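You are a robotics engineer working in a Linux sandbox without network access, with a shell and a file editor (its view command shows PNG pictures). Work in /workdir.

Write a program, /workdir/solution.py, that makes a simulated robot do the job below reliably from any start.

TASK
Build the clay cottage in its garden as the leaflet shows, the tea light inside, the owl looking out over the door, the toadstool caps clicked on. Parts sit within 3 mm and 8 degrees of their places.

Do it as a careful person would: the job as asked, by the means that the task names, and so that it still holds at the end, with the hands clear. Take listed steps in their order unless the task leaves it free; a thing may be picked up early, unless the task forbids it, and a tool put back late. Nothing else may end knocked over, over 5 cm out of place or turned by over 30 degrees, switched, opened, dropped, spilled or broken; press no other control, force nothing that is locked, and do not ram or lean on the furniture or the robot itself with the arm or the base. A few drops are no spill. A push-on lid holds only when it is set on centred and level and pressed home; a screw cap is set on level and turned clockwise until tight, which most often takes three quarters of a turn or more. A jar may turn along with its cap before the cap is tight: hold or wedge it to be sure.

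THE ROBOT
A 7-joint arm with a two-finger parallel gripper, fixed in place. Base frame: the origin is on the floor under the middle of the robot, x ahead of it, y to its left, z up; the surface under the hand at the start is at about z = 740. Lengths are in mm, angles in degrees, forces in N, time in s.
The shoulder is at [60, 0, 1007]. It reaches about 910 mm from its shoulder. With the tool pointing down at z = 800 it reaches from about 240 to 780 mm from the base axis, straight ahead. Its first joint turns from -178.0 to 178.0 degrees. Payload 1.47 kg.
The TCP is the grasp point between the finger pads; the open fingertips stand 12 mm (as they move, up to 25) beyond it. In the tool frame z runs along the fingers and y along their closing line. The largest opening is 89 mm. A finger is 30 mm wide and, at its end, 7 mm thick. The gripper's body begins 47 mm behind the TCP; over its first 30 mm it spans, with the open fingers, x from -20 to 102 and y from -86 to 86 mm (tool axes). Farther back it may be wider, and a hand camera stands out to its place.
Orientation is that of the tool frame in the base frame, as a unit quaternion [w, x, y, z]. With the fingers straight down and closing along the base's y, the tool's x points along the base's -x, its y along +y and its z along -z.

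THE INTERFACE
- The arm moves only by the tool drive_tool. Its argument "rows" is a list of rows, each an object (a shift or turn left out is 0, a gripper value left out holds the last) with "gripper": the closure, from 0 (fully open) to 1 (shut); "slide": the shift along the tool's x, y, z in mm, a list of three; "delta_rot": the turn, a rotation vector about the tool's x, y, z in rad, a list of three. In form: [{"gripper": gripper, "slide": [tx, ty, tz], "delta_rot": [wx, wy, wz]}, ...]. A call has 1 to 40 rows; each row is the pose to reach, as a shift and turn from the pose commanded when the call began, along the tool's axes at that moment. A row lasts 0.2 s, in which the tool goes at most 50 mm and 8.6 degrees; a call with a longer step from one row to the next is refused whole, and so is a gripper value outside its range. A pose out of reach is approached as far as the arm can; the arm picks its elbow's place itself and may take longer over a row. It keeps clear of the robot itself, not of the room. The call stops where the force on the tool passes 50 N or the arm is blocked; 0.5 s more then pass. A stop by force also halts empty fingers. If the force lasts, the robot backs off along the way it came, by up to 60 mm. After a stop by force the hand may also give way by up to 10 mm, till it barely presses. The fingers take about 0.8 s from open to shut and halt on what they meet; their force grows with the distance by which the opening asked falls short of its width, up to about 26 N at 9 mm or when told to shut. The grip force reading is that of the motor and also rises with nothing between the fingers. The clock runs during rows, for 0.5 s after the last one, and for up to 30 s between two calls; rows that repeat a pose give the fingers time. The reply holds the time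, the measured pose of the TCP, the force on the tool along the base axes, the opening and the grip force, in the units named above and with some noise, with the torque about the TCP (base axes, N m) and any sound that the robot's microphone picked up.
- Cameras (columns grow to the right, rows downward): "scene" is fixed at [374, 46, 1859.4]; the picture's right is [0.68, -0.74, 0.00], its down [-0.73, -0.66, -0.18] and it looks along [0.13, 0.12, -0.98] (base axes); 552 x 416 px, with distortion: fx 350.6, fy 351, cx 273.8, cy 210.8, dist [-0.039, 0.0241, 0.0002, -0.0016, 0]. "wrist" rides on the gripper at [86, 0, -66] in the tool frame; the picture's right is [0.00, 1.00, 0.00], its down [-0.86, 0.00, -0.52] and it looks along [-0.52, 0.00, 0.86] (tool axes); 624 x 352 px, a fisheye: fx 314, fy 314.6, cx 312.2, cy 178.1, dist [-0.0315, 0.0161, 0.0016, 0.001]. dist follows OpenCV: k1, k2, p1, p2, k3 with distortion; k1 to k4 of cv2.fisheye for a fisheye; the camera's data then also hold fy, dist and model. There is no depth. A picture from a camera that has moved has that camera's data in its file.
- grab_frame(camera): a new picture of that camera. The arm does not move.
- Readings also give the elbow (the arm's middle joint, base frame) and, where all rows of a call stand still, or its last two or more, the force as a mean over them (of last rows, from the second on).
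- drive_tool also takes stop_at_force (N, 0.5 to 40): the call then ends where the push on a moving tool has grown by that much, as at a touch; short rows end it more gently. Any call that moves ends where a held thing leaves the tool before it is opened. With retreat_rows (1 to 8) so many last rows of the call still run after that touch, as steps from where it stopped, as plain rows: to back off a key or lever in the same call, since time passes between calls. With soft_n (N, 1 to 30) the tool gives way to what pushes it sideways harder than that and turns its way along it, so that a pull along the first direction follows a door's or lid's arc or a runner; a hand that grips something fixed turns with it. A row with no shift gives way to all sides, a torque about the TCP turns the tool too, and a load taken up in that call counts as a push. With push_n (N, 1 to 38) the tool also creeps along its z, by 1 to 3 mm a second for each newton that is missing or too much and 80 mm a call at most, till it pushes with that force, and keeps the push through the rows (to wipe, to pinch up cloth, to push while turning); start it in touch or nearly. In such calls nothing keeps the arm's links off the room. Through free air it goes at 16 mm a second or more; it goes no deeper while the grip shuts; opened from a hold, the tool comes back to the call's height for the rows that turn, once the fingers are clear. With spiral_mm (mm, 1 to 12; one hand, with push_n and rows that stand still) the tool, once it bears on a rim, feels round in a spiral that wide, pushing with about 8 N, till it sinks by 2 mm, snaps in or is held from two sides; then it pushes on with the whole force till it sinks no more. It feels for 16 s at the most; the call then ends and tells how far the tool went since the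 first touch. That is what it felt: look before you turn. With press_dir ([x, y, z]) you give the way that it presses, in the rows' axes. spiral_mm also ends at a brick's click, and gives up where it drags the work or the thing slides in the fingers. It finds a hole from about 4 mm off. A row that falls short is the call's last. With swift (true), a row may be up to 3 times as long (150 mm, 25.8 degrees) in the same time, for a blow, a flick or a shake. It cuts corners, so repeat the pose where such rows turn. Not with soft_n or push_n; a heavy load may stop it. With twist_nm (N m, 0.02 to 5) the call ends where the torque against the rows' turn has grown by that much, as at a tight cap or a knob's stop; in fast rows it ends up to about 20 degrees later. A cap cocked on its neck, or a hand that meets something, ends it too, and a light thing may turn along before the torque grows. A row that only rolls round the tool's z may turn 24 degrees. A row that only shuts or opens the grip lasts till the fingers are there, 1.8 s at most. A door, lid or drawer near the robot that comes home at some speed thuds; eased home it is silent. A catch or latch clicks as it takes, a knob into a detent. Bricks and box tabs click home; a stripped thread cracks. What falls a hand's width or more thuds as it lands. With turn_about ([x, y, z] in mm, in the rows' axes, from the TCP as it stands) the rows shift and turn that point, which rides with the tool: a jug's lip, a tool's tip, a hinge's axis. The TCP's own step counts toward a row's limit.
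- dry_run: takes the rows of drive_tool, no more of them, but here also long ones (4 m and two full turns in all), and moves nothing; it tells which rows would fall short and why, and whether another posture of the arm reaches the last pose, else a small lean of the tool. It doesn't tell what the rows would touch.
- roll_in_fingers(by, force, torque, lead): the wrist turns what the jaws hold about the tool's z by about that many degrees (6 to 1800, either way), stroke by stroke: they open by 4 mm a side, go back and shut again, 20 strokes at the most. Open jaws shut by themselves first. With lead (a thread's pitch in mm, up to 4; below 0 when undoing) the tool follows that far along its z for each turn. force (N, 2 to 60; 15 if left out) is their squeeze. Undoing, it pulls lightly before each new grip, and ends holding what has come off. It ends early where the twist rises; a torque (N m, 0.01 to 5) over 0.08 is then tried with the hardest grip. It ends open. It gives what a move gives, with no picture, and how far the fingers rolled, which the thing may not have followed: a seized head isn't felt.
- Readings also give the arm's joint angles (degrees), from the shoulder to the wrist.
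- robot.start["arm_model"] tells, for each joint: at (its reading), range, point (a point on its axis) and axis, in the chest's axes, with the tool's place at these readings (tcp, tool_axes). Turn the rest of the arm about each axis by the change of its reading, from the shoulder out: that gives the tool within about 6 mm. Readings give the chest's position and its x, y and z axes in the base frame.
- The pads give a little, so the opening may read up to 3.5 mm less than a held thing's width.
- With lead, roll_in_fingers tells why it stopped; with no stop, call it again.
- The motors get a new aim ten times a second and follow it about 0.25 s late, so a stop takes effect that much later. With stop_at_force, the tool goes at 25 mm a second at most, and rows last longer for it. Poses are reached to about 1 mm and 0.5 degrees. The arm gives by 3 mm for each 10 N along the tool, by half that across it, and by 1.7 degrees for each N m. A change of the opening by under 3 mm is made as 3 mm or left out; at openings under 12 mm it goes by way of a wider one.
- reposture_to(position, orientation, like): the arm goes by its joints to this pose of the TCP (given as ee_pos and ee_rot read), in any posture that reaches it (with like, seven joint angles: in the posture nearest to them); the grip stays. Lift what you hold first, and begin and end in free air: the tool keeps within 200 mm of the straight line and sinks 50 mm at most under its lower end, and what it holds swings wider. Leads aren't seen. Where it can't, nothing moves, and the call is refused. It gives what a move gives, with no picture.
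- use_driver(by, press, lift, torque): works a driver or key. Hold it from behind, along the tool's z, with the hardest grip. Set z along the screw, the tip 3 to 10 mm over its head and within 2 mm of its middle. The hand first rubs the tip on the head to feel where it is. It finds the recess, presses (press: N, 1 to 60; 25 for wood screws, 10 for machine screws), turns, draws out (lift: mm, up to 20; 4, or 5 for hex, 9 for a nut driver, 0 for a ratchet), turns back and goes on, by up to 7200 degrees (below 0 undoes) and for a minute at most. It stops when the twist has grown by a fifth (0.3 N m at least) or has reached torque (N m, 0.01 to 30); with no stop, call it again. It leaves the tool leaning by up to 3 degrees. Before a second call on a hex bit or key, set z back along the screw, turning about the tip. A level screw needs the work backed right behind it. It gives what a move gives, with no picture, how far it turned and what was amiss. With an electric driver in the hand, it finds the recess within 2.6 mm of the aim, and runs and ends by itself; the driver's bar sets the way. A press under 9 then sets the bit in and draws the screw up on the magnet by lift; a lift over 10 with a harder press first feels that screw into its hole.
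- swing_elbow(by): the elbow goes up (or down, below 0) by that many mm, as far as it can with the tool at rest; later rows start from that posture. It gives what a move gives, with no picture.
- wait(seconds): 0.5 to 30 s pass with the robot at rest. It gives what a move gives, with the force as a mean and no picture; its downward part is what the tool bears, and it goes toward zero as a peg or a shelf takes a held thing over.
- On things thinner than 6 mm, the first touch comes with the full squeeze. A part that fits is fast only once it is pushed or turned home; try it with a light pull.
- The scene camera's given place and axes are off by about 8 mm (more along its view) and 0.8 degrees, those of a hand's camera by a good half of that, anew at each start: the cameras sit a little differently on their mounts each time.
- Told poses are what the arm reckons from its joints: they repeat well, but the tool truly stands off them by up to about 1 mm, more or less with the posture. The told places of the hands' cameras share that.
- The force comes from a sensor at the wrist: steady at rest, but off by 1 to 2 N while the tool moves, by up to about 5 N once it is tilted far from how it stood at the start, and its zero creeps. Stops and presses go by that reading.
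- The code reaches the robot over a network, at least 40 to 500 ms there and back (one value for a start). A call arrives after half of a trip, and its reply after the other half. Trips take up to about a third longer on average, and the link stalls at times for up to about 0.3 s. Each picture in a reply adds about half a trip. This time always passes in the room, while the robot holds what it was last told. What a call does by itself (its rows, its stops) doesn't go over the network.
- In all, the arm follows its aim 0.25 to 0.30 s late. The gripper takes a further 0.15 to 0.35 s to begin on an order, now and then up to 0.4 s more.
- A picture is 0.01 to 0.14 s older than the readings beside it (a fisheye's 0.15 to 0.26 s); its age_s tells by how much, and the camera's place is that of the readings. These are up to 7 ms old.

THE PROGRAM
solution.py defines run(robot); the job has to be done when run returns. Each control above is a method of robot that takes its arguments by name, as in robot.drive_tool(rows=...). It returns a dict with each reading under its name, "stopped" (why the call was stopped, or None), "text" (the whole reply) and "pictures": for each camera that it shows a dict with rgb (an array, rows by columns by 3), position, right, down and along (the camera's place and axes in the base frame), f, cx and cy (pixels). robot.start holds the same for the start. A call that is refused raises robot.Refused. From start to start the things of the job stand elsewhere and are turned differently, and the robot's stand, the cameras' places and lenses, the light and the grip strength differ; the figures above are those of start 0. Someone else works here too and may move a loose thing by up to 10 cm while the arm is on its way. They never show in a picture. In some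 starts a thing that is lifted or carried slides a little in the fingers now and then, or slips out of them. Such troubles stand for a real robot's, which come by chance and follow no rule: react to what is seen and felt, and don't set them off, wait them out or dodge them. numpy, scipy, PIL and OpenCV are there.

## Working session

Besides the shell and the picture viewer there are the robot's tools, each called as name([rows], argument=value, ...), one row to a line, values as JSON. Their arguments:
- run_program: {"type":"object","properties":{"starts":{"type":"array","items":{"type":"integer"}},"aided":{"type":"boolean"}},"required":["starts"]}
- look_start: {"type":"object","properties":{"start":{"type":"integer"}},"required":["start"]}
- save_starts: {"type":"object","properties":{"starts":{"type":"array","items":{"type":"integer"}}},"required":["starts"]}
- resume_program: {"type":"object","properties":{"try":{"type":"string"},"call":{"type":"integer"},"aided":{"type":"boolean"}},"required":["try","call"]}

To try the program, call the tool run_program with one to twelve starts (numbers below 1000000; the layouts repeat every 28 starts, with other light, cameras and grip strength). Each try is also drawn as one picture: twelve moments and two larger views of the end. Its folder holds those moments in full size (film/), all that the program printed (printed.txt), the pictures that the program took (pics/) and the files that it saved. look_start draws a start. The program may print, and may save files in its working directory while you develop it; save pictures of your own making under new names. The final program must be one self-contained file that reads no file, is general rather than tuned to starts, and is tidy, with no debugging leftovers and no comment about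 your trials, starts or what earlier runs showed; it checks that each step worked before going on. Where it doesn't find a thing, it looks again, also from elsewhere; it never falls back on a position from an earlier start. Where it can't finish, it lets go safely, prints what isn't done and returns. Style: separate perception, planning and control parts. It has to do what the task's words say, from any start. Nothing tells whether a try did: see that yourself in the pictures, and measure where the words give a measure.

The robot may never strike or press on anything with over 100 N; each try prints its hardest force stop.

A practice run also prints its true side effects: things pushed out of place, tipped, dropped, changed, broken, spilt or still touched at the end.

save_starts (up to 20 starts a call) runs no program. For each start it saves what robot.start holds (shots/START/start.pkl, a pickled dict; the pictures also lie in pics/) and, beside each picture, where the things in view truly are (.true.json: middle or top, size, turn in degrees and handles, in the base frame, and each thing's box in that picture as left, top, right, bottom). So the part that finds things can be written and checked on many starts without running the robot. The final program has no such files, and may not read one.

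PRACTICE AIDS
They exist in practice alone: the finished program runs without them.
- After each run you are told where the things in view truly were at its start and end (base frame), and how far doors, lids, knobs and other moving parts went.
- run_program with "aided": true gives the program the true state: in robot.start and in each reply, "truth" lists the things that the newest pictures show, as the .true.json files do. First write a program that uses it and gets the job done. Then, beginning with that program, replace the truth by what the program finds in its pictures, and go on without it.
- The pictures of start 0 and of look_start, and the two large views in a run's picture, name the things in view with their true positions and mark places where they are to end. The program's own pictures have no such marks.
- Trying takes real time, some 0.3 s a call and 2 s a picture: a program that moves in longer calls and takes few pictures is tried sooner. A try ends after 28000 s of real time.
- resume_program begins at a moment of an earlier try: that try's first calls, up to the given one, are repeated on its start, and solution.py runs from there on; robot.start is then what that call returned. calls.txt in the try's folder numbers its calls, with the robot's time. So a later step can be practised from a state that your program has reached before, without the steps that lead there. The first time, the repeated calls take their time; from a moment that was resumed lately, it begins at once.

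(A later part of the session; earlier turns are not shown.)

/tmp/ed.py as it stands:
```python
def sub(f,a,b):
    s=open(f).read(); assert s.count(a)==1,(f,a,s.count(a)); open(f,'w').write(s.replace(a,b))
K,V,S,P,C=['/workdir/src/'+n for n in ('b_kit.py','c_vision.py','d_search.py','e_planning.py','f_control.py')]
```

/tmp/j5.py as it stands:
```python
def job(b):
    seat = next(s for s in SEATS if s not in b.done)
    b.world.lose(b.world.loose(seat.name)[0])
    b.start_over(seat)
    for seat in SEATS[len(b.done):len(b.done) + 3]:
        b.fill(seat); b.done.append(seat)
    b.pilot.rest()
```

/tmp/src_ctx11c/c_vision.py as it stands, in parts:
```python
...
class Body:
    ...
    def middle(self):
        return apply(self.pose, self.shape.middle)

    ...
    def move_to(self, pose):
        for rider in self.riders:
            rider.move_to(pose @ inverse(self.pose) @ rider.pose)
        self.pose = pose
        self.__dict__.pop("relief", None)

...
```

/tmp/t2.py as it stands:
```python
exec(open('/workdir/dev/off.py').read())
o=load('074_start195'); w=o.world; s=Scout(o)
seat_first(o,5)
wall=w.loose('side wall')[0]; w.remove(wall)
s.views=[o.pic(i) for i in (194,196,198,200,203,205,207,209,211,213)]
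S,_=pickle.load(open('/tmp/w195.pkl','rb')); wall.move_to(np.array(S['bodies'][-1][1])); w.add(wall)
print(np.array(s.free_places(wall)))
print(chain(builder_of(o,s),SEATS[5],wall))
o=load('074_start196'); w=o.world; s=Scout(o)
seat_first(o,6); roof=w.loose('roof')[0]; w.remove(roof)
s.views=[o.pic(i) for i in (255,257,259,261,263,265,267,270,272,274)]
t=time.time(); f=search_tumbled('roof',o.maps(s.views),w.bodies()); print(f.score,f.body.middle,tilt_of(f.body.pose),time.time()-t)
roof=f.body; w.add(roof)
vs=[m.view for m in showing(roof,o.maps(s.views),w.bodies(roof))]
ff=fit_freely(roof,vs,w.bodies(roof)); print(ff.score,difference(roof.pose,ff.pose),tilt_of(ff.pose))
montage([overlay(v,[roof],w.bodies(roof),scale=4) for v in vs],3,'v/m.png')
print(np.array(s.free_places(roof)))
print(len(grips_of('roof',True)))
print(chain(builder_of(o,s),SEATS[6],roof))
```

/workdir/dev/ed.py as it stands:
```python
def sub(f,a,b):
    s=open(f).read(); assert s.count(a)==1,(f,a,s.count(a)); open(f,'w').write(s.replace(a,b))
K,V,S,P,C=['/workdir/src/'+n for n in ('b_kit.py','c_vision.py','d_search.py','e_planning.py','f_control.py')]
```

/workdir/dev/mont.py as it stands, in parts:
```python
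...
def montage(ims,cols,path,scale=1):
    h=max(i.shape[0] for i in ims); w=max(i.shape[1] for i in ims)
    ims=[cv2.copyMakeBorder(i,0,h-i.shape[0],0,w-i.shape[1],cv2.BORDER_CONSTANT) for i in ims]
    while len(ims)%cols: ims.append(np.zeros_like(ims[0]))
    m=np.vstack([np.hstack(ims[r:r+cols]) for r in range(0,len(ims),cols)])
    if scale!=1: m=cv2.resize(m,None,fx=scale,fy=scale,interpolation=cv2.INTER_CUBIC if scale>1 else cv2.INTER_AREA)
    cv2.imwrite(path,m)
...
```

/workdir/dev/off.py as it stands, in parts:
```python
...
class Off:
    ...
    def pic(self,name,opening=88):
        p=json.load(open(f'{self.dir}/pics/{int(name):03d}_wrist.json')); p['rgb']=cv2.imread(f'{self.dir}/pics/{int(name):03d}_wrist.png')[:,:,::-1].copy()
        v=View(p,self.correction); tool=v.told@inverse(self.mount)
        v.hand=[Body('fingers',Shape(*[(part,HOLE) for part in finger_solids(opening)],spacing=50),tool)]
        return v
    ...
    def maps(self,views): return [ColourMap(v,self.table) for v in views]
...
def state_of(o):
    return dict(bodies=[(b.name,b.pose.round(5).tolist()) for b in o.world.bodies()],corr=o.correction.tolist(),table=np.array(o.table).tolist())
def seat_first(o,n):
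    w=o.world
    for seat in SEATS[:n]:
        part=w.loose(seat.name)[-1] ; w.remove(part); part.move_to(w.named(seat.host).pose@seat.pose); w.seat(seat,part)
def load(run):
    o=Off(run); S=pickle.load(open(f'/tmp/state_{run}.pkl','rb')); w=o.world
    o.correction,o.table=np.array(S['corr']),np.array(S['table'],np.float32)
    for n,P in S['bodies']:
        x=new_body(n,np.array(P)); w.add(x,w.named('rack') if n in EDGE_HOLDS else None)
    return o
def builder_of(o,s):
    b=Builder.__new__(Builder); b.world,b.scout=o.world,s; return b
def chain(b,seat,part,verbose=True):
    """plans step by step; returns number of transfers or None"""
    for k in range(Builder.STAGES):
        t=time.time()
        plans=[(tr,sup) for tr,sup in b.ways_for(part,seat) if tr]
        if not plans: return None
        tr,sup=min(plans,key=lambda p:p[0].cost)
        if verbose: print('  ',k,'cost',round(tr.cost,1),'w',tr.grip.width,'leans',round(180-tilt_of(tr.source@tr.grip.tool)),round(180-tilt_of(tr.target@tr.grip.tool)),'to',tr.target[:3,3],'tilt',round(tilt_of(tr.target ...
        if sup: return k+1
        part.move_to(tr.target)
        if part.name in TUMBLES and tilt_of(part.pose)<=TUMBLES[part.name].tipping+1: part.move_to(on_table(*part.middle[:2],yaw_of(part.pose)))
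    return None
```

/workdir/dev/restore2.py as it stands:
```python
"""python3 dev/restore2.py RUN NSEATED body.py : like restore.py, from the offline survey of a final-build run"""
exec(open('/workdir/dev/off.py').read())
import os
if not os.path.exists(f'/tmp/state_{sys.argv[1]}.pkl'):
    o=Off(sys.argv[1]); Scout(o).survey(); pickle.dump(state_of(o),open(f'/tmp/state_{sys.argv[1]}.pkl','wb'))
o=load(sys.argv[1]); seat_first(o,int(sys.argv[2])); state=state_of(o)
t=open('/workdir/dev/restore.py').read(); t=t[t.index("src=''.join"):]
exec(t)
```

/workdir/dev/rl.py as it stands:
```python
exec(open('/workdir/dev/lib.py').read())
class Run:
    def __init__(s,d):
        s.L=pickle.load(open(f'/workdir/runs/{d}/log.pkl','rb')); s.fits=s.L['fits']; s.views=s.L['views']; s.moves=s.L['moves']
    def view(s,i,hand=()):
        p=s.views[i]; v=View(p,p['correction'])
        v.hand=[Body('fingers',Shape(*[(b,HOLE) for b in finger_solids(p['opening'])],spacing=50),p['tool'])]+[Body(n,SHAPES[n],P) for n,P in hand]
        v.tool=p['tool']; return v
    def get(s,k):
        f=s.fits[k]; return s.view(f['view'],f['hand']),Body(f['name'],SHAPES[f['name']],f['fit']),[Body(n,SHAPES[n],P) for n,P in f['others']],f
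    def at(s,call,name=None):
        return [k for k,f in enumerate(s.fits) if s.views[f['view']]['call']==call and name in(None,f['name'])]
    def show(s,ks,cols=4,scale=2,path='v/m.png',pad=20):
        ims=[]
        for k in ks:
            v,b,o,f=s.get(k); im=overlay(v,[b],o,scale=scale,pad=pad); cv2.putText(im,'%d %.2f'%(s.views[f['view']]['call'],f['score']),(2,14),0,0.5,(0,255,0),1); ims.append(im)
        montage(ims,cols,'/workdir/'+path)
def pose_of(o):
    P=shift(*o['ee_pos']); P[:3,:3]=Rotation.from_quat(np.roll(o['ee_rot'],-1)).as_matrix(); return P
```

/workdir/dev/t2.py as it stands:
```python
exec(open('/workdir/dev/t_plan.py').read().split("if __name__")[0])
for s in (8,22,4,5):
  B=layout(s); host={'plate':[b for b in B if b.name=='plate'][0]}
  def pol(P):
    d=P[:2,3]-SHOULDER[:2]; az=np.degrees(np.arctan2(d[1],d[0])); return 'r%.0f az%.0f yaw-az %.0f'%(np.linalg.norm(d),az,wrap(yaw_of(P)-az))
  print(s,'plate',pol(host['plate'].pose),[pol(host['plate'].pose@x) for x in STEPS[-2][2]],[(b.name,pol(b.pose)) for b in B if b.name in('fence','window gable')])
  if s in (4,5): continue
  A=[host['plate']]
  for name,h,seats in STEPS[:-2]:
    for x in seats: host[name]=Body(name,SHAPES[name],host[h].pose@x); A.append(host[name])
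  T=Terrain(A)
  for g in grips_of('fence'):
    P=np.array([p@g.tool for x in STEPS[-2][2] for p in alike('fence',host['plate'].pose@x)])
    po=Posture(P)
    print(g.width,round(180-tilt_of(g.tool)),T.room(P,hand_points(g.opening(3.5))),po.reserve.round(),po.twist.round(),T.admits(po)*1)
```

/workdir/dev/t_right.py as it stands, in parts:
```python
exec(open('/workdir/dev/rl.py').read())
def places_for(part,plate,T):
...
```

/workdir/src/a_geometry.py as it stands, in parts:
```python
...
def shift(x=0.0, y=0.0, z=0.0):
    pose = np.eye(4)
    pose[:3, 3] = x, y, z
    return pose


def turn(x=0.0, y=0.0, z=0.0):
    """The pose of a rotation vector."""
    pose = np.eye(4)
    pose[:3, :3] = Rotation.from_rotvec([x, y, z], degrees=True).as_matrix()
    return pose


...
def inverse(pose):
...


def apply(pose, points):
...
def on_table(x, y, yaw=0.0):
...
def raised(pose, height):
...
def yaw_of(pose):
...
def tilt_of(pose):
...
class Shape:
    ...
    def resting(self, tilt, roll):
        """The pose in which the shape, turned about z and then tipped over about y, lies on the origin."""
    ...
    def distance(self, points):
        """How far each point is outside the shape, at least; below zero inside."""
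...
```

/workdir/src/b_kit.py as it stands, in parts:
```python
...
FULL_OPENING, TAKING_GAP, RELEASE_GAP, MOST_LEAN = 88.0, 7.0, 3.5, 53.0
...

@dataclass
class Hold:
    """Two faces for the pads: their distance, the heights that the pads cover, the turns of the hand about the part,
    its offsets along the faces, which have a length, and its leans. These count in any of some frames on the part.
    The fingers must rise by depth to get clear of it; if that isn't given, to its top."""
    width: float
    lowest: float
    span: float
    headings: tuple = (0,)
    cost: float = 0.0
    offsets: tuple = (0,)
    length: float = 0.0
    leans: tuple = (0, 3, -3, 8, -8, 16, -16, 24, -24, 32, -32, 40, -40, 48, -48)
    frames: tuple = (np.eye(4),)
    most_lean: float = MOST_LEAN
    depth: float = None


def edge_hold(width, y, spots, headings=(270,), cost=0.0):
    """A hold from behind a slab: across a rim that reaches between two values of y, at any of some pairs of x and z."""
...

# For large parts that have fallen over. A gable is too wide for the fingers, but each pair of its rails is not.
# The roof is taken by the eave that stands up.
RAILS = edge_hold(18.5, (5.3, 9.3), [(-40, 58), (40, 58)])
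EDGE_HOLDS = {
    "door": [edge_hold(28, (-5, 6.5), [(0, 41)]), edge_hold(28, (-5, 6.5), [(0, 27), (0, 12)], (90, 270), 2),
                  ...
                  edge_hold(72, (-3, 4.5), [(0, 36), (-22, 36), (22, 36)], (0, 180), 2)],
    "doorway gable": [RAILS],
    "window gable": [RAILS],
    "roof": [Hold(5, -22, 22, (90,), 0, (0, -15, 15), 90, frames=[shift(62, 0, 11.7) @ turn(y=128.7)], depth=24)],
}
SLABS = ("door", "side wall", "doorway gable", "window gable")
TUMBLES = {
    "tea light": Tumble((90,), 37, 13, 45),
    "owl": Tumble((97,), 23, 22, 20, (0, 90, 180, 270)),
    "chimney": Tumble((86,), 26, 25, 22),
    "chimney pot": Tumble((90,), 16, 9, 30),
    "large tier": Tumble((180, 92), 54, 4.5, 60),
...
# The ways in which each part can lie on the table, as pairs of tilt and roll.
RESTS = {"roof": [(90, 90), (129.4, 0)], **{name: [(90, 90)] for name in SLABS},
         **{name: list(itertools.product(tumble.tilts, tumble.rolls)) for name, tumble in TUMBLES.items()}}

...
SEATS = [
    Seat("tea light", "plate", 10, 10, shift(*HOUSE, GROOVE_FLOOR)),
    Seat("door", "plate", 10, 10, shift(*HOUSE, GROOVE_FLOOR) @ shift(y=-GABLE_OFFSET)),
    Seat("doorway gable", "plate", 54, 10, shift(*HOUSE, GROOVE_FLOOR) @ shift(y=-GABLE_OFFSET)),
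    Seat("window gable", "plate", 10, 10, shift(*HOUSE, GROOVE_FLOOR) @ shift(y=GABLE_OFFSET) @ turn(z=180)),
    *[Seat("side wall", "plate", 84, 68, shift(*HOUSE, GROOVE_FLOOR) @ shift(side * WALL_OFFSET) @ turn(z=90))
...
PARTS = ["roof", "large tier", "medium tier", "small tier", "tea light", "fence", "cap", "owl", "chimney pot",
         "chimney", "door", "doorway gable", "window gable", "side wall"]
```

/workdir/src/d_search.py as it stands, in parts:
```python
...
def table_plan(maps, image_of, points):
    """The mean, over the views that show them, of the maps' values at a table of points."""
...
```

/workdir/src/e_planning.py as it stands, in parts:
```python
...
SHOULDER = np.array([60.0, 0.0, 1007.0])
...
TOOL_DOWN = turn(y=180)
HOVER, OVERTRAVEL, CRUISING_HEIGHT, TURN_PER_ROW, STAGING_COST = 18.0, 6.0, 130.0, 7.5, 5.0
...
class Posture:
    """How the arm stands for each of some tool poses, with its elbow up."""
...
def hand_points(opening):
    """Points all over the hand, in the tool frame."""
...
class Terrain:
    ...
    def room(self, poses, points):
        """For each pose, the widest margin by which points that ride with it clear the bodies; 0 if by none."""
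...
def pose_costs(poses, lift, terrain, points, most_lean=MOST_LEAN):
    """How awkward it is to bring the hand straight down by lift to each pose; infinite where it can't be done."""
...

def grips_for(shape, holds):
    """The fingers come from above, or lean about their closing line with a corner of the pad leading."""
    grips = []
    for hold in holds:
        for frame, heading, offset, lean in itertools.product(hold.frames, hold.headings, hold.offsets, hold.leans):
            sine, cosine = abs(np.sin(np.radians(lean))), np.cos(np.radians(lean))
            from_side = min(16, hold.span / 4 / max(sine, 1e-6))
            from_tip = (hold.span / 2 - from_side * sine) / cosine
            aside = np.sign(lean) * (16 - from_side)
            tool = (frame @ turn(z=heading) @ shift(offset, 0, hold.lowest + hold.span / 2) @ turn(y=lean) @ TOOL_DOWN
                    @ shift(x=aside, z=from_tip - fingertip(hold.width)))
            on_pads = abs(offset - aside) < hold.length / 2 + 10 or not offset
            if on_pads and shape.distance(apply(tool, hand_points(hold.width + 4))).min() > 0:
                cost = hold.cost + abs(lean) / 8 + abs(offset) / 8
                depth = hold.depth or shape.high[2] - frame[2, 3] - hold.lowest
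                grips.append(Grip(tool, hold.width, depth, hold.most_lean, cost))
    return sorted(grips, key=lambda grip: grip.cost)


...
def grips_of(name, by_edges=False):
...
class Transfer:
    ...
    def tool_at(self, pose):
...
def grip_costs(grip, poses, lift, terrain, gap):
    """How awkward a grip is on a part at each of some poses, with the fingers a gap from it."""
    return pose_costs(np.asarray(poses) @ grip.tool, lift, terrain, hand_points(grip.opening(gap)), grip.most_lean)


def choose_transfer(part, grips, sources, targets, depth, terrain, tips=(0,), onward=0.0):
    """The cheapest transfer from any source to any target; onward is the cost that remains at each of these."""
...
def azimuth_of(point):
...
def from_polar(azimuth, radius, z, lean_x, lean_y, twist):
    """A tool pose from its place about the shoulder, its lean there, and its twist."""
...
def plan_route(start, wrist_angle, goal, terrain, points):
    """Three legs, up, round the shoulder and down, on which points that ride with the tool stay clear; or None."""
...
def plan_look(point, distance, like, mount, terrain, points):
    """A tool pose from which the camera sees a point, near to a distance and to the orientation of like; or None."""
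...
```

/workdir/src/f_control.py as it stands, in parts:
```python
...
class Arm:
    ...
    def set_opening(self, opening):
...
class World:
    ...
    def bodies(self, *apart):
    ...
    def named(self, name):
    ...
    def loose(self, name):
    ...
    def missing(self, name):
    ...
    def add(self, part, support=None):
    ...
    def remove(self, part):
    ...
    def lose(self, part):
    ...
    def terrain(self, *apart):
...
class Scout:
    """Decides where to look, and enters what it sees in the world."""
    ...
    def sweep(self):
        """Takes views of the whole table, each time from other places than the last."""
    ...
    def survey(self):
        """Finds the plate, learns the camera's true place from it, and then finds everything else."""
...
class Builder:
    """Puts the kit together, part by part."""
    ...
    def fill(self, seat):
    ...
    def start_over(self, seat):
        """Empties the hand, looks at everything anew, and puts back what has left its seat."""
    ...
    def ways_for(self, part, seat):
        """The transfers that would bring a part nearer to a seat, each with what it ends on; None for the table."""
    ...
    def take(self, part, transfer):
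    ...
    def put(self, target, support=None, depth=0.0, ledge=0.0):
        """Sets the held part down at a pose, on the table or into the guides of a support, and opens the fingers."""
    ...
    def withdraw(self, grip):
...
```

```bash
cd /workdir && grep -v '  fit' runs/075_start196/notes.txt | grep -v '\] stock\|\] seated' | cut -c1-170 | head -90
```

```text
[23] TUMBLED roof 0.82 [685.83 372.24 770.  ] 130
[34] NEAR roof 0.76 [685.82 371.85 769.76] 130
[43] TOPPLED window gable 0.86 [430.66 370.36 800.04] 5
[53] measure window gable 0.8 [-0.04  0.47  0.38  0.25  0.02  0.12]
[53] == window gable 0.1 w 9 lean 0 tip 0  [0.1] 0 4
[63] measure window gable 0.81 [-0.17  0.11 -0.01 -0.01  0.03  0.03]
[68] gripped 9.3 9 [ 0.14  0.36  0.07  0.01 -0.17  0.11]
[73] probe [0. 0. 0.]
[75] lower 3.0 [-0.09  0.03  0.6  -0.17  0.05 -0.07] 
[80] == roof 17.4 w 5 lean 119 tip 0 STAGING [17.4] 90 0
[91] measure roof 0.75 [-0.01  0.19  0.02  0.   -0.24  0.01]
[96] gripped 5.6 5 [ 0.03  0.28 -0.19  0.09 -0.09  0.01]
[102] lower 3.0 [-0.14  0.34  0.11  0.05  0.   -0.09] 
[104] == roof 5.4 w 15.6 lean 40 tip 0  [5.4] 0 58
[113] measure roof 0.29 [-1.21 -0.9  -5.17 -0.13 -0.28 -0.06]
[113] TROUBLE the roof is not where it was
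[136] TUMBLED roof 0.72 [168.77 630.81 794.55] 90
[145] NEAR roof 0.87 [168.68 630.43 795.32] 90
[145] == roof 5.4 w 15.6 lean 40 tip 0  [5.4] 0 58
[154] measure roof 0.9 [-0.01  0.16 -0.01 -0.03 -0.01 -0.02]
[159] gripped 16.1 15.6 [ 0.53 -0.04  0.21 -0.1  -0.26  0.06]
[164] probe [0. 0. 0.]
[166] lower 3.0 [-0.08 -0.23  1.42  0.12 -0.02 -0.11] 
[171] == owl 1.4 w 24 lean 0 tip 0  [1.4] 0 135
[179] gripped 23.6 24 [-0.41  0.24  0.01 -0.16 -0.07 -0.27]
[183] probe [0. 0. 0.]
[185] lower 3.0 [-0.06  0.24  0.48 -0.01  0.05 -0.01] 
[197] HEADING [-0.82 -0.46  0.1 ]
[197] STRAIGHTEN -0.5 24
[197] == chimney 1.1 w 26 lean 0 tip 0  [1.1] 0 135
[207] gripped 25.7 26 [ 0.44  0.43 -0.08  0.14  0.08 -0.03]
[212] probe [0. 0. 0.]
[214] lower 3.0 [-0.2   0.    0.46 -0.26  0.04 -0.07] 
[222] cpu 86 s
```

```bash
cd /workdir && cat > /tmp/t5.py <<'E'
exec(open('/workdir/dev/rl.py').read())
R=Run('075_start196')
ims=[]
for i,v in enumerate(R.views):
    if 100<v['call']<114 or 136<v['call']<146 or 80<v['call']<96:
        im=v['rgb'][:,:,::-1].copy(); cv2.putText(im,str(v['call']),(2,14),0,0.5,(0,255,255),1); ims.append(im)
montage(ims,4,'v/m.png',0.75)
for c,n,k,o in R.moves:
    if 95<c<110: print(c,n,o['ee_pos'],o['opening'],o['force'],o.get('heard'),o['stopped'])
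E
python3 /tmp/t5.py
```

```text
96 drive_tool [669.2, 366.6, 844.5] 5.6 [1.5, 0.4, -1.4] None None
97 drive_tool [668.9, 366.4, 856.0] 5.6 [1.5, 0.4, -3.1] None None
98 drive_tool [661.6, 361.7, 975.0] 5.6 [1.2, 0.6, -3.1] None None
99 drive_tool [217.5, 592.5, 975.8] 5.6 [0.5, 0.1, 0.2] None None
100 drive_tool [217.5, 592.5, 817.9] 5.6 [0.6, 0.3, 0.2] None None
101 drive_tool [217.4, 592.4, 818.0] 5.6 [0.6, 0.5, 0.2] None None
102 drive_tool [217.0, 592.6, 800.4] 5.6 [0.6, 0.5, 1.4] None stopped in row 23: the force on the tool changed by as much as was asked; the commanded pose now lies on the row's line, as far along as the tool got
103 drive_tool [217.0, 592.6, 800.4] 12.1 [0.5, 0.3, 2.0] None None
104 drive_tool [217.3, 592.5, 829.6] 12.1 [0.8, 0.0, 1.5] None None
105 drive_tool [216.7, 592.5, 927.4] 12.1 [0.4, 0.4, 1.6] None None
106 drive_tool [136.7, 633.7, 926.7] 49.9 [0.3, 0.0, 0.0] None None
108 drive_tool [113.8, 587.0, 926.8] 49.9 [0.6, -0.2, 0.0] None None
109 drive_tool [113.6, 587.7, 913.6] 49.9 [0.6, 0.0, 0.0] None None
```

View /workdir/v/m.png

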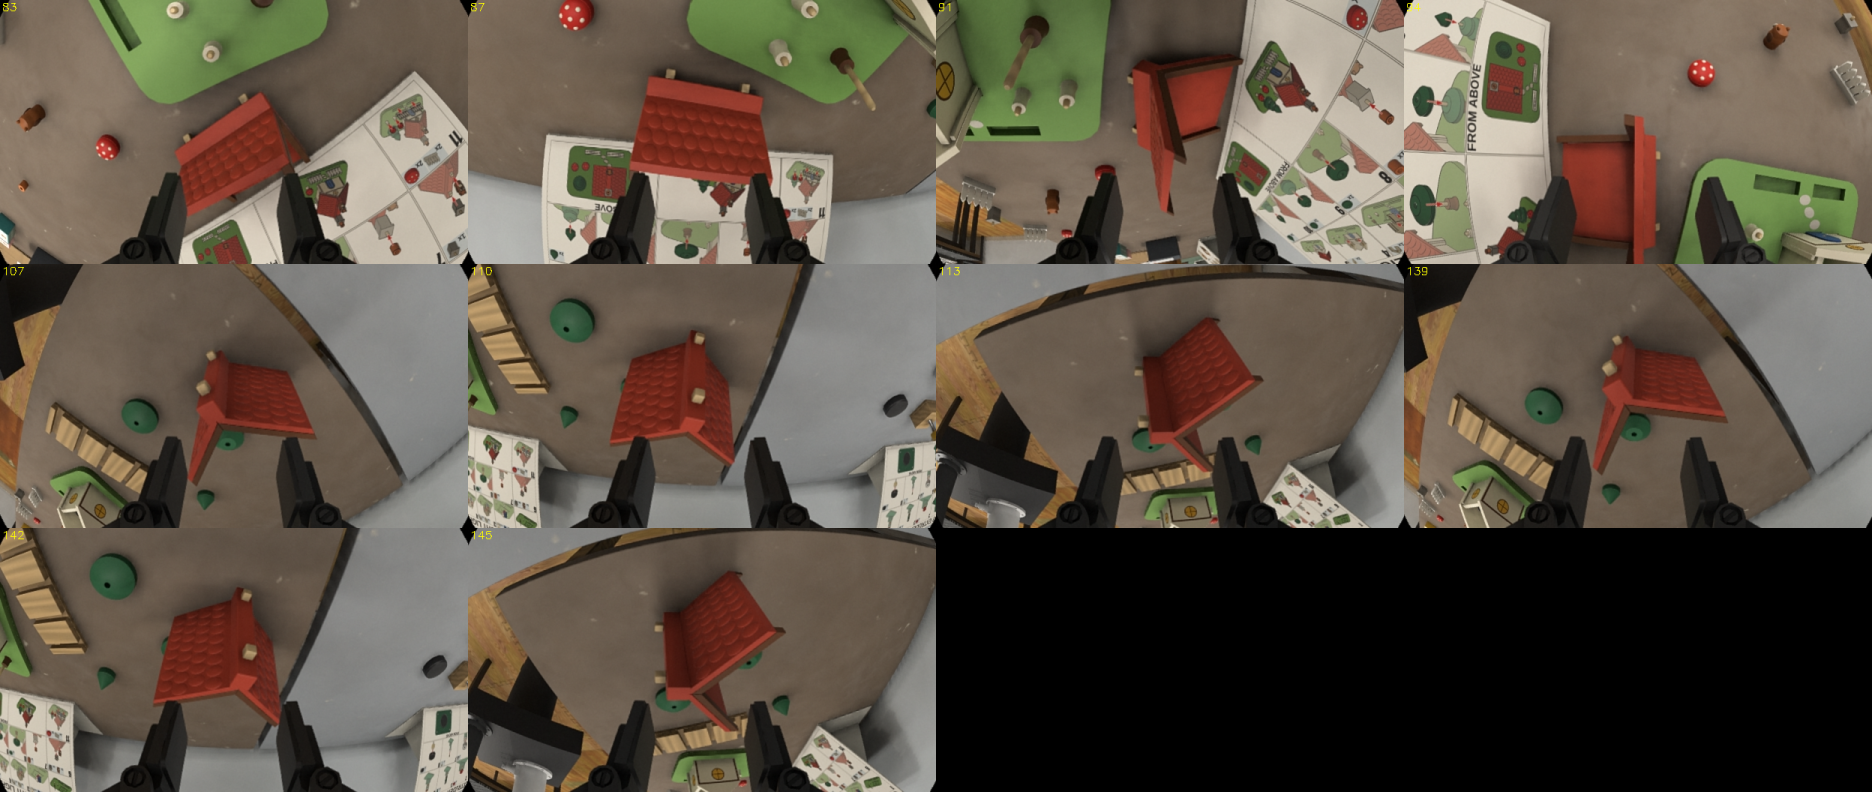

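```bash
cd /workdir && cat > /tmp/e4.py <<'E'
exec(open('/workdir/dev/ed.py').read())
sub(K,'''    The fingers must rise by depth to get clear of it; if that isn't given, to its top."""''',
'''    To get clear, the fingers must pass a lip and rise by depth or, if that isn't given, to the part's top."""''')
sub(K,'''    depth: float = None
''','''    lip: float = 0.0
    depth: float = None
''')
sub(K,'''frames=[shift(62, 0, 11.7) @ turn(y=128.7)], depth=24)''','''frames=[shift(62, 0, 11.7) @ turn(y=128.7)], lip=8, depth=24)''')
s=open(P).read()
a=s.index('@dataclass\nclass Grip'); b=s.index('def grips_for')
print(s[a:b])
s=s[:a]+'''@dataclass
class Grip:
    """A way to use a hold: the tool's pose in the part's frame, the way up from there, and what speaks against it."""
    hold: Hold
    tool: np.ndarray
    depth: float
    cost: float

    def opening(self, gap):
        return min(self.hold.width + 2 * (self.hold.lip + gap), FULL_OPENING)


'''+s[b:]
s=s.replace('Grip(tool, hold.width, depth, hold.most_lean, cost)','Grip(hold, tool, depth, cost)')
s=s.replace('''    return pose_costs(np.asarray(poses) @ grip.tool, lift, terrain, hand_points(grip.opening(gap)), grip.most_lean)''','''    return pose_costs(np.asarray(poses) @ grip.tool, lift, terrain, hand_points(grip.opening(gap)), grip.hold.most_lean)''')
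open(P,'w').write(s)
s=open(C).read(); s=s.replace('grip.width','grip.hold.width'); open(C,'w').write(s)
E
python3 /tmp/e4.py; sed -i 's/tr.grip.width/tr.grip.hold.width/' dev/off.py; grep -n 'grip\.width\|grip\.most_lean' src/*.py; python3 /tmp/t2.py | tail -4
cat > dev/surv.py <<'E'
exec(open('/workdir/dev/off.py').read())
import os
def note(*a,**k): pass
runs=sorted(glob.glob('/workdir/runs/0[257][074]_start*'))
by={}
for r in runs:
    n=int(r.split('start')[1]); r=os.path.basename(r)
    if r[:3] in('029','050','057','074') and n!=168: by[n%28]=r
for k,r in sorted(by.items()):
    if k%2==int(sys.argv[1]) and not os.path.exists(f'/tmp/state_{r}.pkl'):
        o=Off(r); Scout(o).survey(); pickle.dump(state_of(o),open(f'/tmp/state_{r}.pkl','wb')); print(r,len(o.world.bodies()),flush=True)
E
(OMP_NUM_THREADS=1 python3 dev/surv.py 0 & OMP_NUM_THREADS=1 python3 dev/surv.py 1; wait)
```

```text
@dataclass
class Grip:
    """A way to hold a part: the tool's pose in the part's frame, the width there, and what speaks against it."""
    tool: np.ndarray
    width: float
    depth: float
    most_lean: float
    cost: float

    def opening(self, gap):
        return min(self.width + 2 * gap, FULL_OPENING)



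44
   0 cost 17.6 w 5 leans 40 50 to [189.36 654.77 794.5 ] tilt 90  2.3 s
   1 cost 5.4 w 15.6 leans 50 40 to [450.16 330.41 798.41] tilt 0 SEAT 0.0 s
2
050_start169 20
050_start171 20
050_start173 20
050_start175 20
050_start170 18
057_start177 20
050_start172 20
057_start179 20
050_start174 20
057_start181 20
050_start176 20
057_start183 20
057_start178 20
057_start185 20
057_start180 20
074_start187 20
057_start182 20
074_start189 20
057_start184 20
074_start191 20
057_start186 20
074_start193 20
074_start188 20
074_start190 20
Still running in the background as job /tmp/bash_jobs.1000/16e57cc89ad8 (pid 16942).
```

```bash
cd /workdir && cat > dev/mc.py <<'E'
"""offline test of the recovery planners: python3 dev/mc.py half seed [names]"""
exec(open('/workdir/dev/off.py').read())
import os
def note(*a,**k): pass
def case(run,seed,names=None):
    rnd=np.random.default_rng(seed)
    o=load(run); w=o.world; s=Scout(o)
    s.views=[o.pic(n) for n in o.names[:10]]; maps=o.maps(s.views); o.maps=lambda v: maps
    if any(w.missing(n) for n in PARTS): return None
    i=rnd.choice([k for k,x in enumerate(SEATS) if not names or x.name in names]); seat=SEATS[i]
    seat_first(o,i); part=w.loose(seat.name)[0]; w.remove(part)
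    a,b=part.middle[:2],(w.named(seat.host).pose@seat.pose)[:2,3]; terrain=w.terrain()
    for _ in range(300):
        p=a+(b-a)*rnd.uniform(0,1)**2+rnd.normal(0,45,2)
        rests=RESTS[seat.name]+[(0,0)]*(seat.name not in SLABS and rnd.random()<0.3)+[(90,-90)]*(seat.name in SLABS and 'gable' not in seat.name)
        rest=rests[rnd.integers(len(rests))]
        pose=on_table(*p,rnd.uniform(0,360))@part.shape.resting(*rest)
        if terrain.room([raised(pose,1)],part.shape.points)[0]>=1 and table_plan(maps,lambda m:m.bare,np.array([[[*p,740]]]))[0,0]>0.5: break
    else: return None
    part.move_to(pose); w.add(part)
    return o,s,seat,part,rest
def full(o,s,seat,part,verbose=False):
    b=builder_of(o,s); w=o.world; out=[]
    for k in range(Builder.STAGES):
        plans=[(tr,sup) for tr,sup in b.ways_for(part,seat) if tr]
        if not plans: return out+['NOGRIP']
        tr,sup=min(plans,key=lambda p:p[0].cost)
        part.move_to(tr.source)
        for turned,tilted in ((0,0),(50,-20),(-50,-20)):
            if plan_look(part.middle,130+part.shape.radius,turn(z=turned)@TOOL_DOWN@turn(y=tilted),o.mount,w.terrain(),hand_points(50)) is None: out.append('NOLOOK')
        start=tr.tool_at(part.pose); held=inverse(tr.grip.tool)
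        rest=from_polar(azimuth_of(part.middle),450,1000,0,0,0)
        if plan_route(rest,0,raised(start,tr.grip.depth+5),w.terrain(),hand_points(round(tr.opening))) is None: out.append('NOWAY1')
        pts=np.vstack([hand_points(round(tr.grip.hold.width)),apply(held,part.shape.points)])
        goal=raised(tr.target,(seat.depth if sup else 0)+HOVER)@tr.grip.tool
        if plan_route(raised(start,12),Posture(start[None]).twist[0],goal,w.terrain(part),pts) is None: out.append('NOWAY2')
        out.append('%d>%d'%(180-tilt_of(start),180-tilt_of(goal)))
        if sup: return out+['ok']
        part.move_to(tr.target)
        if part.name in TUMBLES:
            T=TUMBLES[part.name]
            if tilt_of(part.pose)<=T.tipping+1: part.move_to(on_table(*part.middle[:2],yaw_of(part.pose)))
    return out+['LONG']
if __name__=='__main__':
    runs=sorted(f[11:-4] for f in glob.glob('/tmp/state_*.pkl'))
    seed0,count=int(sys.argv[1]),int(sys.argv[2]); names=sys.argv[3].split(',') if len(sys.argv)>3 else None
    for seed in range(seed0,seed0+count):
        run=runs[seed%len(runs)]; c=case(run,seed,names)
        if c:
            o,s,seat,part,rest=c; t=time.time(); m=part.middle; r=np.hypot(*(m-SHOULDER)[:2])
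            gap=min(x.distance(apply(part.pose,part.shape.points)).min() for x in o.world.bodies(part))
            print(seed,run[4:],seat.name,rest,'r%d gap%d'%(r,gap),*full(o,s,seat,part),'%ds'%(time.time()-t),flush=True)
E
sleep 100; cat /tmp/bash_jobs.1000/16e57cc89ad8/stdout | tail -4; ls /tmp/state_*|wc -l
```

```text
074_start188 20
074_start190 20
074_start192 20
074_start194 20
28
```

```bash
cd /workdir && export OMP_NUM_THREADS=1; (timeout 560 python3 dev/mc.py 0 200 > /tmp/mc0.txt 2>&1 & timeout 560 python3 dev/mc.py 1000 200 > /tmp/mc1.txt 2>&1; wait); cat /tmp/mc0.txt /tmp/mc1.txt | wc -l; cat /tmp/mc0.txt /tmp/mc1.txt | grep -v ' ok [0-9]*s$' | sort -k3,4; cat /tmp/mc0.txt /tmp/mc1.txt | grep ' ok [0-9]*s$' | grep NO
```

```text
190
1039 start172 chimney (0, 0) r923 gap89 NOGRIP 0s
25 start194 chimney (86, 0) r465 gap7 NOGRIP 1s
1028 start189 chimney pot (90, 0) r607 gap-2 NOGRIP 1s
1069 start174 chimney pot (90, 0) r809 gap55 NOGRIP 1s
7 start176 fence (98, 90) r803 gap114 NOGRIP 1s
87 start172 large tier (92, 0) r476 gap6 NOGRIP 2s
1005 start194 owl (97, 90) r792 gap130 NOGRIP 1s
1063 start196 owl (97, 0) r569 gap6 NOGRIP 2s
1012 start173 small tier (122, 0) r619 gap6 NOGRIP 2s
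4 start173 small tier (96, 0) r737 gap48 NOGRIP 1s
1105 start182 fence (98, 90) r241 gap67 0>0 NOWAY1 NOWAY2 63>16 0>0 ok 7s
```

```bash
cd /workdir && sed -i 's/len(b.done) + 3/len(b.done) + 2/' /tmp/j5.py && python3 dev/restore2.py 074_start195 5 /tmp/j5.py && echo ok
```

```text
ok
```

resume_program(try="074_start195", call=157)

```text
start 195: the program ran to its end; ended at 854 s after 132 calls; force stops 0; side effects: none; picture: runs/076_start195/film.png
truly, at the start (base frame, mm): garden plate middle [536.0, 419.0, 780.0], turned -117.0 degrees; electric tea light middle [722.0, 325.0, 758.0], turned -75.0 degrees; cottage door middle [230.0, 444.0, 773.0], turned -31.0 degrees; doorway gable middle [312.0, 580.0, 802.0], turned -31.0 degrees; cottage side wall middle [257.0, 489.0, 782.0], turned -31.0 degrees; window gable middle [338.0, 625.0, 802.0], turned -31.0 degrees; cottage side wall middle [284.0, 533.0, 782.0], turned -31.0 degrees; cottage roof middle [793.0, 234.0, 783.0], turned -123.0 degrees; chimney middle [636.0, 25.0, 759.0], turned 18.0 degrees; chimney pot middle [666.0, -53.0, 748.0], turned 30.0 degrees; little owl middle [715.0, -102.0, 759.0], turned -179.0 degrees; large fir tier middle [65.0, 609.0, 750.0], turned -81.0 degrees; medium fir tier middle [330.0, 311.0, 750.0], turned -132.0 degrees; small fir tier middle [447.0, 622.0, 757.0], turned -59.0 degrees; picket fence middle [680.0, 143.0, 759.0], turned -26.0 degrees; picket fence middle [749.0, -27.0, 759.0], turned -47.0 degrees
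truly, at the end (base frame, mm): garden plate middle [536.0, 419.0, 780.0], turned -117.0 degrees; doorway gable middle [541.0, 464.0, 800.0], turned -117.0 degrees; window gable middle [612.0, 428.0, 800.0], turned 64.0 degrees; cottage side wall middle [558.0, 410.0, 780.0], turned 153.0 degrees; cottage roof middle [576.0, 446.0, 841.0], turned -117.0 degrees; chimney middle [636.0, 25.0, 759.0], turned 18.0 degrees; chimney pot middle [666.0, -53.0, 748.0], turned 30.0 degrees; little owl middle [715.0, -102.0, 759.0], turned -179.0 degrees; large fir tier middle [65.0, 609.0, 750.0], turned -81.0 degrees; medium fir tier middle [330.0, 311.0, 750.0], turned -132.0 degrees; small fir tier middle [447.0, 622.0, 757.0], turned -59.0 degrees; picket fence middle [680.0, 143.0, 759.0], turned -26.0 degrees; picket fence middle [749.0, -27.0, 759.0], turned -47.0 degrees; toadstool cap middle [473.0, 194.0, 749.0], turned 117.0 degrees; toadstool cap middle [408.0, 275.0, 749.0], turned 139.0 degrees; slab holder middle [284.0, 533.0, 747.0], turned -31.0 degrees
```

```bash
cd /workdir && grep -v '  fit' runs/076_start195/notes.txt | grep -v '\] stock\|\] seated' | cut -c1-170 | head -50; rm -rf /tmp/src_ctx12a; cp -r src /tmp/src_ctx12a; cat dev/j_over.py
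```

```text
[23] TOPPLED side wall 0.88 [264.95 580.46 757.83] 95
[31] measure side wall 0.81 [ 0.42 -0.61 -0.14 -0.83 -0.19 -0.28]
[31] == side wall 19.2 w 72 lean 90 tip 0 STAGING [19.2] 90 0
[39] measure side wall 0.79 [ 0.11  0.38 -0.08  0.15  0.01  0.  ]
[44] gripped 72.0 72 [-0.62  0.35 -0.6  -0.16  0.08 -0.05]
[50] lower 3.0 [ 0.17  0.51 -0.22 -0.08 -0.02  0.06] 
[52] == side wall 11.8 w 73.6 lean 42 tip 0 STAGING [11.8] 0 0
[60] measure side wall 0.74 [-1.1  -0.1  -0.01  0.03  0.03  0.01]
[65] gripped 73.6 73.6 [-0.2   0.12 -0.21 -0.02 -0.08 -0.01]
[71] lower 3.0 [-0.23  0.35  1.32  0.12 -0.05  0.1 ] 
[73] == side wall 0.5 w 9 lean 3 tip 0  [0.5] 0 4
[83] gripped 8.8 9 [ 0.12 -0.31  0.13  0.24 -0.21 -0.06]
[88] probe [0. 0. 0.]
[92] lower 3.0 [-0.16 -0.58  7.69 -0.26 -0.09 -0.15] 
[93] lower 9.0 [ 0.34 -0.61  7.69 -0.15 -0.06 -0.15] 
[95] lower 3.0 [ 0.27  0.03 75.59  0.05  0.1  -0.04] 
[95] gauge 7.6 APPLIED
[95] probe [0. 0. 0.]
[98] lower 3.0 [ 0.33 -0.33  7.69  0.05  0.1  -0.04] 
[103] == roof 4.3 w 15.6 lean 32 tip 0  [4.3] 0 58
[111] gripped 16.0 15.6 [ 0.11 -0.15 -0.2   0.02 -0.22 -0.05]
[116] probe [0. 0. 0.]
[118] lower 3.0 [-0.09  0.48  3.49  0.26 -0.01  0.04] 
[119] lower 9.0 [ 0.39 -0.19  3.4   0.18 -0.14  0.08] 
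[121] lower 3.0 [ 0.22 -0.47 10.72 -0.2  -0.12  0.04] 
[121] gauge 2.2 APPLIED
[121] probe [0. 0. 0.]
[123] lower 3.0 [ 0.12  0.57  3.4   0.18 -0.14  0.08] 
[131] cpu 27 s
def job(b):
    seat=[s for s in SEATS if s not in b.done][0]; note('done',[s.name for s in b.done],seat.name)
    b.ATTEMPTS=3
    b.start_over(seat); b.fill(seat)
    b.stand_clear()
```

```bash
cd /workdir && cat > /tmp/e5.py <<'E'
exec(open('/workdir/dev/ed.py').read())
sub(K,'''# For large parts that have fallen over. A gable is too wide for the fingers, but each pair of its rails is not.
# The roof is taken by the eave that stands up.
RAILS = edge_hold(18.5, (5.3, 9.3), [(-40, 58), (40, 58)])
''','''# For large parts that have fallen over. The roof is taken by the eave that stands up. A gable is too wide for the
# fingers: it is taken by a pair of its rails or, if it lies on them, between its foot and the end of a slope.
GABLE_EDGES = [edge_hold(18.5, (5.3, 9.3), [(-40, 58), (40, 58)]),
               Hold(80.5, 0, 12.3, (0, 180), 4, leans=(40, -40, 48, -48), depth=20,
                    frames=[shift(side * 43.1, 7.8, 34) @ turn(x=90) @ turn(z=-side * 19.3) for side in (-1, 1)])]
''')
sub(K,'''    "doorway gable": [RAILS],
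    "window gable": [RAILS],
''','''    "doorway gable": GABLE_EDGES,
    "window gable": GABLE_EDGES,
''')
sub(K,'''RESTS = {"roof": [(90, 90), (129.4, 0)], **{name: [(90, 90)] for name in SLABS},
''','''RESTS = {"door": [(90, 90)], "side wall": [(90, 90)], "roof": [(90, 90), (129.4, 0)],
         **{name: [(90, 90), (90, -90), (90, 0), (90, 180)] for name in ("doorway gable", "window gable")},
''')
E
python3 /tmp/e5.py; cat > /tmp/t6.py <<'E'
exec(open('/workdir/dev/lib.py').read())
print([ (g.hold.width,round(g.cost)) for g in grips_of('window gable',True) if g.hold.width>50])
E
python3 /tmp/t6.py; sed -i 's/rests=RESTS\[seat.name\]+/rests=RESTS[seat.name][:2]+/' dev/mc.py; export OMP_NUM_THREADS=1;  (timeout 300 python3 dev/mc.py 0 20 "window gable,doorway gable" & timeout 300 python3 dev/mc.py 20 20 "window gable,doorway gable"; wait) | sort -k5,6; sed -n 40,50p runs/074_start195/calls.txt
```

```text
[(80.5, 9), (80.5, 9), (80.5, 9), (80.5, 9), (80.5, 9), (80.5, 9), (80.5, 10), (80.5, 10), (80.5, 10), (80.5, 10), (80.5, 10), (80.5, 10)]
12 start181 window gable (90, -90) r685 gap2 39>52 41>48 ok 2s
17 start186 window gable (90, -90) r759 gap-1 39>52 49>39 0>0 ok 6s
2 start171 window gable (90, -90) r736 gap16 39>52 49>40 0>0 ok 6s
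20 start189 window gable (90, -90) r661 gap13 40>52 49>39 ok 3s
23 start192 doorway gable (90, -90) r727 gap3 40>39 39>52 49>40 ok 5s
25 start194 window gable (90, -90) r729 gap4 NOGRIP 2s
31 start172 window gable (90, -90) r526 gap3 39>52 41>48 ok 2s
35 start176 doorway gable (90, -90) r692 gap26 39>39 39>52 49>40 ok 4s
38 start179 doorway gable (90, -90) r529 gap13 48>48 40>52 49>40 ok 6s
39 start180 window gable (90, -90) r909 gap19 NOGRIP 2s
4 start173 window gable (90, -90) r728 gap4 39>39 39>52 41>48 ok 6s
5 start174 window gable (90, -90) r710 gap5 39>52 49>40 ok 3s
7 start176 window gable (90, -90) r497 gap3 NOGRIP 2s
8 start177 window gable (90, -90) r643 gap5 NOGRIP 2s
9 start178 doorway gable (90, -90) r695 gap6 NOGRIP 2s
0 start169 window gable (90, 90) r814 gap44 NOGRIP 2s
10 start179 window gable (90, 90) r695 gap-3 39>50 0>0 ok 3s
13 start182 window gable (90, 90) r642 gap8 0>0 39>50 0>0 ok 5s
15 start184 window gable (90, 90) r589 gap2 39>50 0>0 ok 3s
16 start185 window gable (90, 90) r606 gap25 39>50 0>0 ok 3s
18 start187 window gable (90, 90) r558 gap0 39>50 0>0 ok 3s
19 start188 window gable (90, 90) r632 gap1 39>50 0>0 ok 3s
21 start190 doorway gable (90, 90) r755 gap2 39>49 0>0 ok 3s
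22 start191 window gable (90, 90) r605 gap5 39>50 0>0 ok 3s
26 start195 window gable (90, 90) r766 gap6 39>50 3>3 ok 3s
28 start169 window gable (90, 90) r797 gap12 39>50 0>0 ok 2s
3 start172 window gable (90, 90) r681 gap6 39>50 0>0 ok 3s
30 start171 doorway gable (90, 90) r671 gap2 NOGRIP 2s
32 start173 window gable (90, 90) r788 gap28 39>49 0>0 ok 2s
33 start174 window gable (90, 90) r727 gap5 3>3 39>50 0>0 ok 5s
36 start177 doorway gable (90, 90) r655 gap18 39>50 0>0 ok 3s
6 start175 doorway gable (90, 90) r577 gap19 39>50 0>0 ok 3s
40 134.7 s drive_tool
41 135.4 s grab_frame
42 137.5 s drive_tool
43 139.4 s drive_tool
44 140.0 s grab_frame
45 144.1 s drive_tool
46 146.2 s drive_tool
47 148.9 s drive_tool
48 151.6 s drive_tool
49 154.7 s drive_tool
50 157.3 s drive_tool
```

```bash
cd /workdir && cat > /tmp/j6.py <<'E'
def job(b):
    w = b.world; seat = SEATS[3]; part = w.loose(seat.name)[0]
    b.pilot.rest(); b.scout.sweep()
    terrain = w.terrain(part)
    middle = on_table(200, 660, 30)
    target = middle @ shift(y=-50, z=6) @ turn(x=-30)
    tr = choose_transfer(part, grips_of(part.name), [part.pose], [target], 0, terrain)
    b.take(part, tr); b.put(tr.target); b.arm.set_opening(88); b.withdraw(tr.grip)
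    part.move_to(middle @ shift(y=-50)); w.lose(part)
    b.ATTEMPTS = 3
    b.start_over(seat); b.fill(seat); b.pilot.rest()
E
python3 dev/restore2.py 074_start195 0 /tmp/j6.py && echo ok
```

```text
ok
```

resume_program(try="074_start195", call=44)

```text
start 195: the program ran to its end; ended at 795 s after 218 calls; force stops 0; side effects: none; picture: runs/077_start195/film.png
truly, at the start (base frame, mm): garden plate middle [536.0, 419.0, 780.0], turned -117.0 degrees; electric tea light middle [722.0, 325.0, 758.0], turned -75.0 degrees; cottage door middle [230.0, 444.0, 773.0], turned -31.0 degrees; doorway gable middle [312.0, 580.0, 802.0], turned -31.0 degrees; cottage side wall middle [257.0, 489.0, 782.0], turned -31.0 degrees; window gable middle [338.0, 625.0, 802.0], turned -31.0 degrees; cottage side wall middle [284.0, 533.0, 782.0], turned -31.0 degrees; cottage roof middle [793.0, 234.0, 783.0], turned -123.0 degrees; chimney middle [636.0, 25.0, 759.0], turned 18.0 degrees; chimney pot middle [666.0, -53.0, 748.0], turned 30.0 degrees; little owl middle [715.0, -102.0, 759.0], turned -179.0 degrees; large fir tier middle [65.0, 609.0, 750.0], turned -81.0 degrees; medium fir tier middle [330.0, 311.0, 750.0], turned -132.0 degrees; small fir tier middle [447.0, 622.0, 757.0], turned -59.0 degrees; picket fence middle [680.0, 143.0, 759.0], turned -26.0 degrees; picket fence middle [749.0, -27.0, 759.0], turned -47.0 degrees
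truly, at the end (base frame, mm): garden plate middle [536.0, 419.0, 780.0], turned -117.0 degrees; electric tea light middle [722.0, 325.0, 758.0], turned -75.0 degrees; cottage door middle [230.0, 444.0, 773.0], turned -31.0 degrees; doorway gable middle [312.0, 580.0, 802.0], turned -31.0 degrees; cottage side wall middle [257.0, 489.0, 782.0], turned -31.0 degrees; window gable middle [611.0, 428.0, 800.0], turned 63.0 degrees; cottage side wall middle [284.0, 533.0, 782.0], turned -31.0 degrees; cottage roof middle [793.0, 234.0, 783.0], turned -123.0 degrees; chimney middle [636.0, 25.0, 759.0], turned 18.0 degrees; chimney pot middle [666.0, -53.0, 748.0], turned 30.0 degrees; little owl middle [715.0, -102.0, 759.0], turned -179.0 degrees; large fir tier middle [65.0, 609.0, 750.0], turned -81.0 degrees; medium fir tier middle [330.0, 311.0, 750.0], turned -132.0 degrees; small fir tier middle [447.0, 622.0, 757.0], turned -59.0 degrees; picket fence middle [680.0, 143.0, 759.0], turned -26.0 degrees; picket fence middle [749.0, -27.0, 759.0], turned -47.0 degrees
window gable: the window gable is not where it was
window gable: it is not to be seen
```

```bash
cd /workdir && grep -v '  fit' runs/077_start195/notes.txt | grep -v '\] stock\|\] seated\|\] racked' | cut -c1-170 | head -60; cat > /tmp/t5.py <<'E'
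exec(open('/workdir/dev/rl.py').read())
R=Run(sys.argv[1]); lo,hi=int(sys.argv[2]),int(sys.argv[3])
ims=[]
for i,v in enumerate(R.views):
    if lo<=v['call']<=hi:
        im=v['rgb'][:,:,::-1].copy(); cv2.putText(im,str(v['call']),(2,14),0,0.5,(0,255,255),1); ims.append(im)
montage(ims[:16],4,'v/m.png',0.7)
E
cp /tmp/t5.py dev/pics.py
```

```text
[31] gripped 9.2 9 [ 0.45 -0.36  0.07 -0.08 -0.02 -0.15]
[37] lower 3.0 [ 0.23  1.92 -3.03 -0.02  0.07 -0.05] 
[63] TOPPLED window gable 0.78 [195.81 666.88 747.01] 89
[72] measure window gable 0.91 [ 0.15 -1.21 -0.23 -0.71 -0.03  0.01]
[72] == window gable 20.8 w 80.5 lean 102 tip 0 STAGING [20.8] 90 0
[81] measure window gable 0.95 [ 0.23  0.27 -0.08  0.11 -0.06 -0.17]
[86] gripped 79.2 80.5 [ 0.29 -0.29 -0.29  0.02 -0.13 -0.06]
[92] lower 3.0 [ 1.01  0.53  0.19 -0.15  0.04  0.02] 
[94] == window gable 6.3 w 9 lean 48 tip 0  [6.3] 0 4
[106] measure window gable 0.1 [-3.25  0.71 -1.72 -2.57 -1.42  0.04]
[106] TROUBLE the window gable is not where it was
[129] TOPPLED window gable 0.38 [511.34 127.26 750.6 ] 90
[139] measure window gable 0.24 [-1.24 -0.23  0.92  0.31  0.34  0.11]
[139] window gable [0.27, 0.14, 0.13, 0.12, 0.11, 0.09] [605.54 661.97]
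[139] TROUBLE it is not to be seen
[162] TOPPLED window gable 0.8 [505.82 121.68 747.93] 90
[172] measure window gable 0.86 [ 0.09 -1.01  0.34  0.16 -0.01  0.09]
[172] == window gable 11.0 w 18.5 lean 50 tip 0 STAGING [11.0] 0 0
[182] measure window gable 0.85 [-0.02 -0.01 -0.06 -0.11  0.04  0.06]
[187] gripped 18.8 18.5 [-0.26 -0.36  0.41  0.11  0.01 -0.09]
[193] lower 3.0 [ 0.36 -0.27  0.18  0.   -0.06 -0.04] 
[195] == window gable 0.7 w 9 lean 3 tip 0  [0.7] 0 4
[203] gripped 9.2 9 [ 0.34  0.12 -0.36 -0.03  0.03 -0.14]
[208] probe [0. 0. 0.]
[210] lower 3.0 [-0.35 -0.05 -0.02  0.03 -0.02  0.07] 
[218] cpu 71 s
```

```bash
cd /workdir && python3 dev/pics.py 077_start195 73 140; cat > /tmp/t7.py <<'E'
exec(open('/workdir/dev/rl.py').read())
R=Run('077_start195')
for c,n,k,o in R.moves:
    if 85<c<99: print(c,n,o['ee_pos'],o['opening'],o['force'],o['torque'],o.get('heard'),(o['stopped'] or '')[:30])
E
python3 /tmp/t7.py
```

```text
86 drive_tool [170.6, 627.2, 764.1] 79.2 [1.5, 0.7, -1.3] [0.06, 0.13, 0.1] None 
87 drive_tool [171.3, 626.4, 775.3] 78.8 [1.9, 0.2, -2.6] [0.09, 0.17, 0.15] None 
88 drive_tool [171.3, 626.5, 961.4] 78.8 [2.2, 0.5, -2.6] [0.03, 0.25, 0.17] None 
89 drive_tool [527.3, 145.7, 961.4] 78.8 [1.9, 0.2, -0.7] [0.02, 0.24, -0.04] None 
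90 drive_tool [527.0, 145.8, 849.4] 78.8 [1.9, 0.4, -1.0] [-0.02, 0.2, -0.06] None 
91 drive_tool [527.0, 145.7, 849.4] 78.8 [1.9, 0.3, -1.0] [-0.01, 0.21, -0.05] None 
92 drive_tool [527.9, 145.6, 830.8] 78.8 [1.9, 0.2, 0.3] [0.05, 0.15, -0.05] None stopped in row 24: the force o
93 drive_tool [527.8, 145.6, 830.8] 88.1 [1.8, 0.2, 0.4] [0.0, 0.18, -0.03] None 
94 drive_tool [527.7, 145.9, 856.0] 88.1 [2.0, 0.2, 0.4] [0.0, 0.2, -0.05] None 
95 drive_tool [527.3, 145.7, 1109.9] 88.1 [1.7, 0.0, 0.4] [0.02, 0.16, -0.02] None 
96 reposture_to [441.7, 119.2, 1110.2] 88.1 [0.0, -0.1, 0.0] [0.01, 0.02, 0.0] None 
97 drive_tool [537.5, 124.1, 1110.0] 50.0 [-0.1, 0.0, 0.2] [0.0, -0.01, 0.01] None 
98 drive_tool [536.6, 123.7, 906.5] 50.0 [0.4, 0.1, 0.4] [0.0, 0.07, 0.0] None 
```

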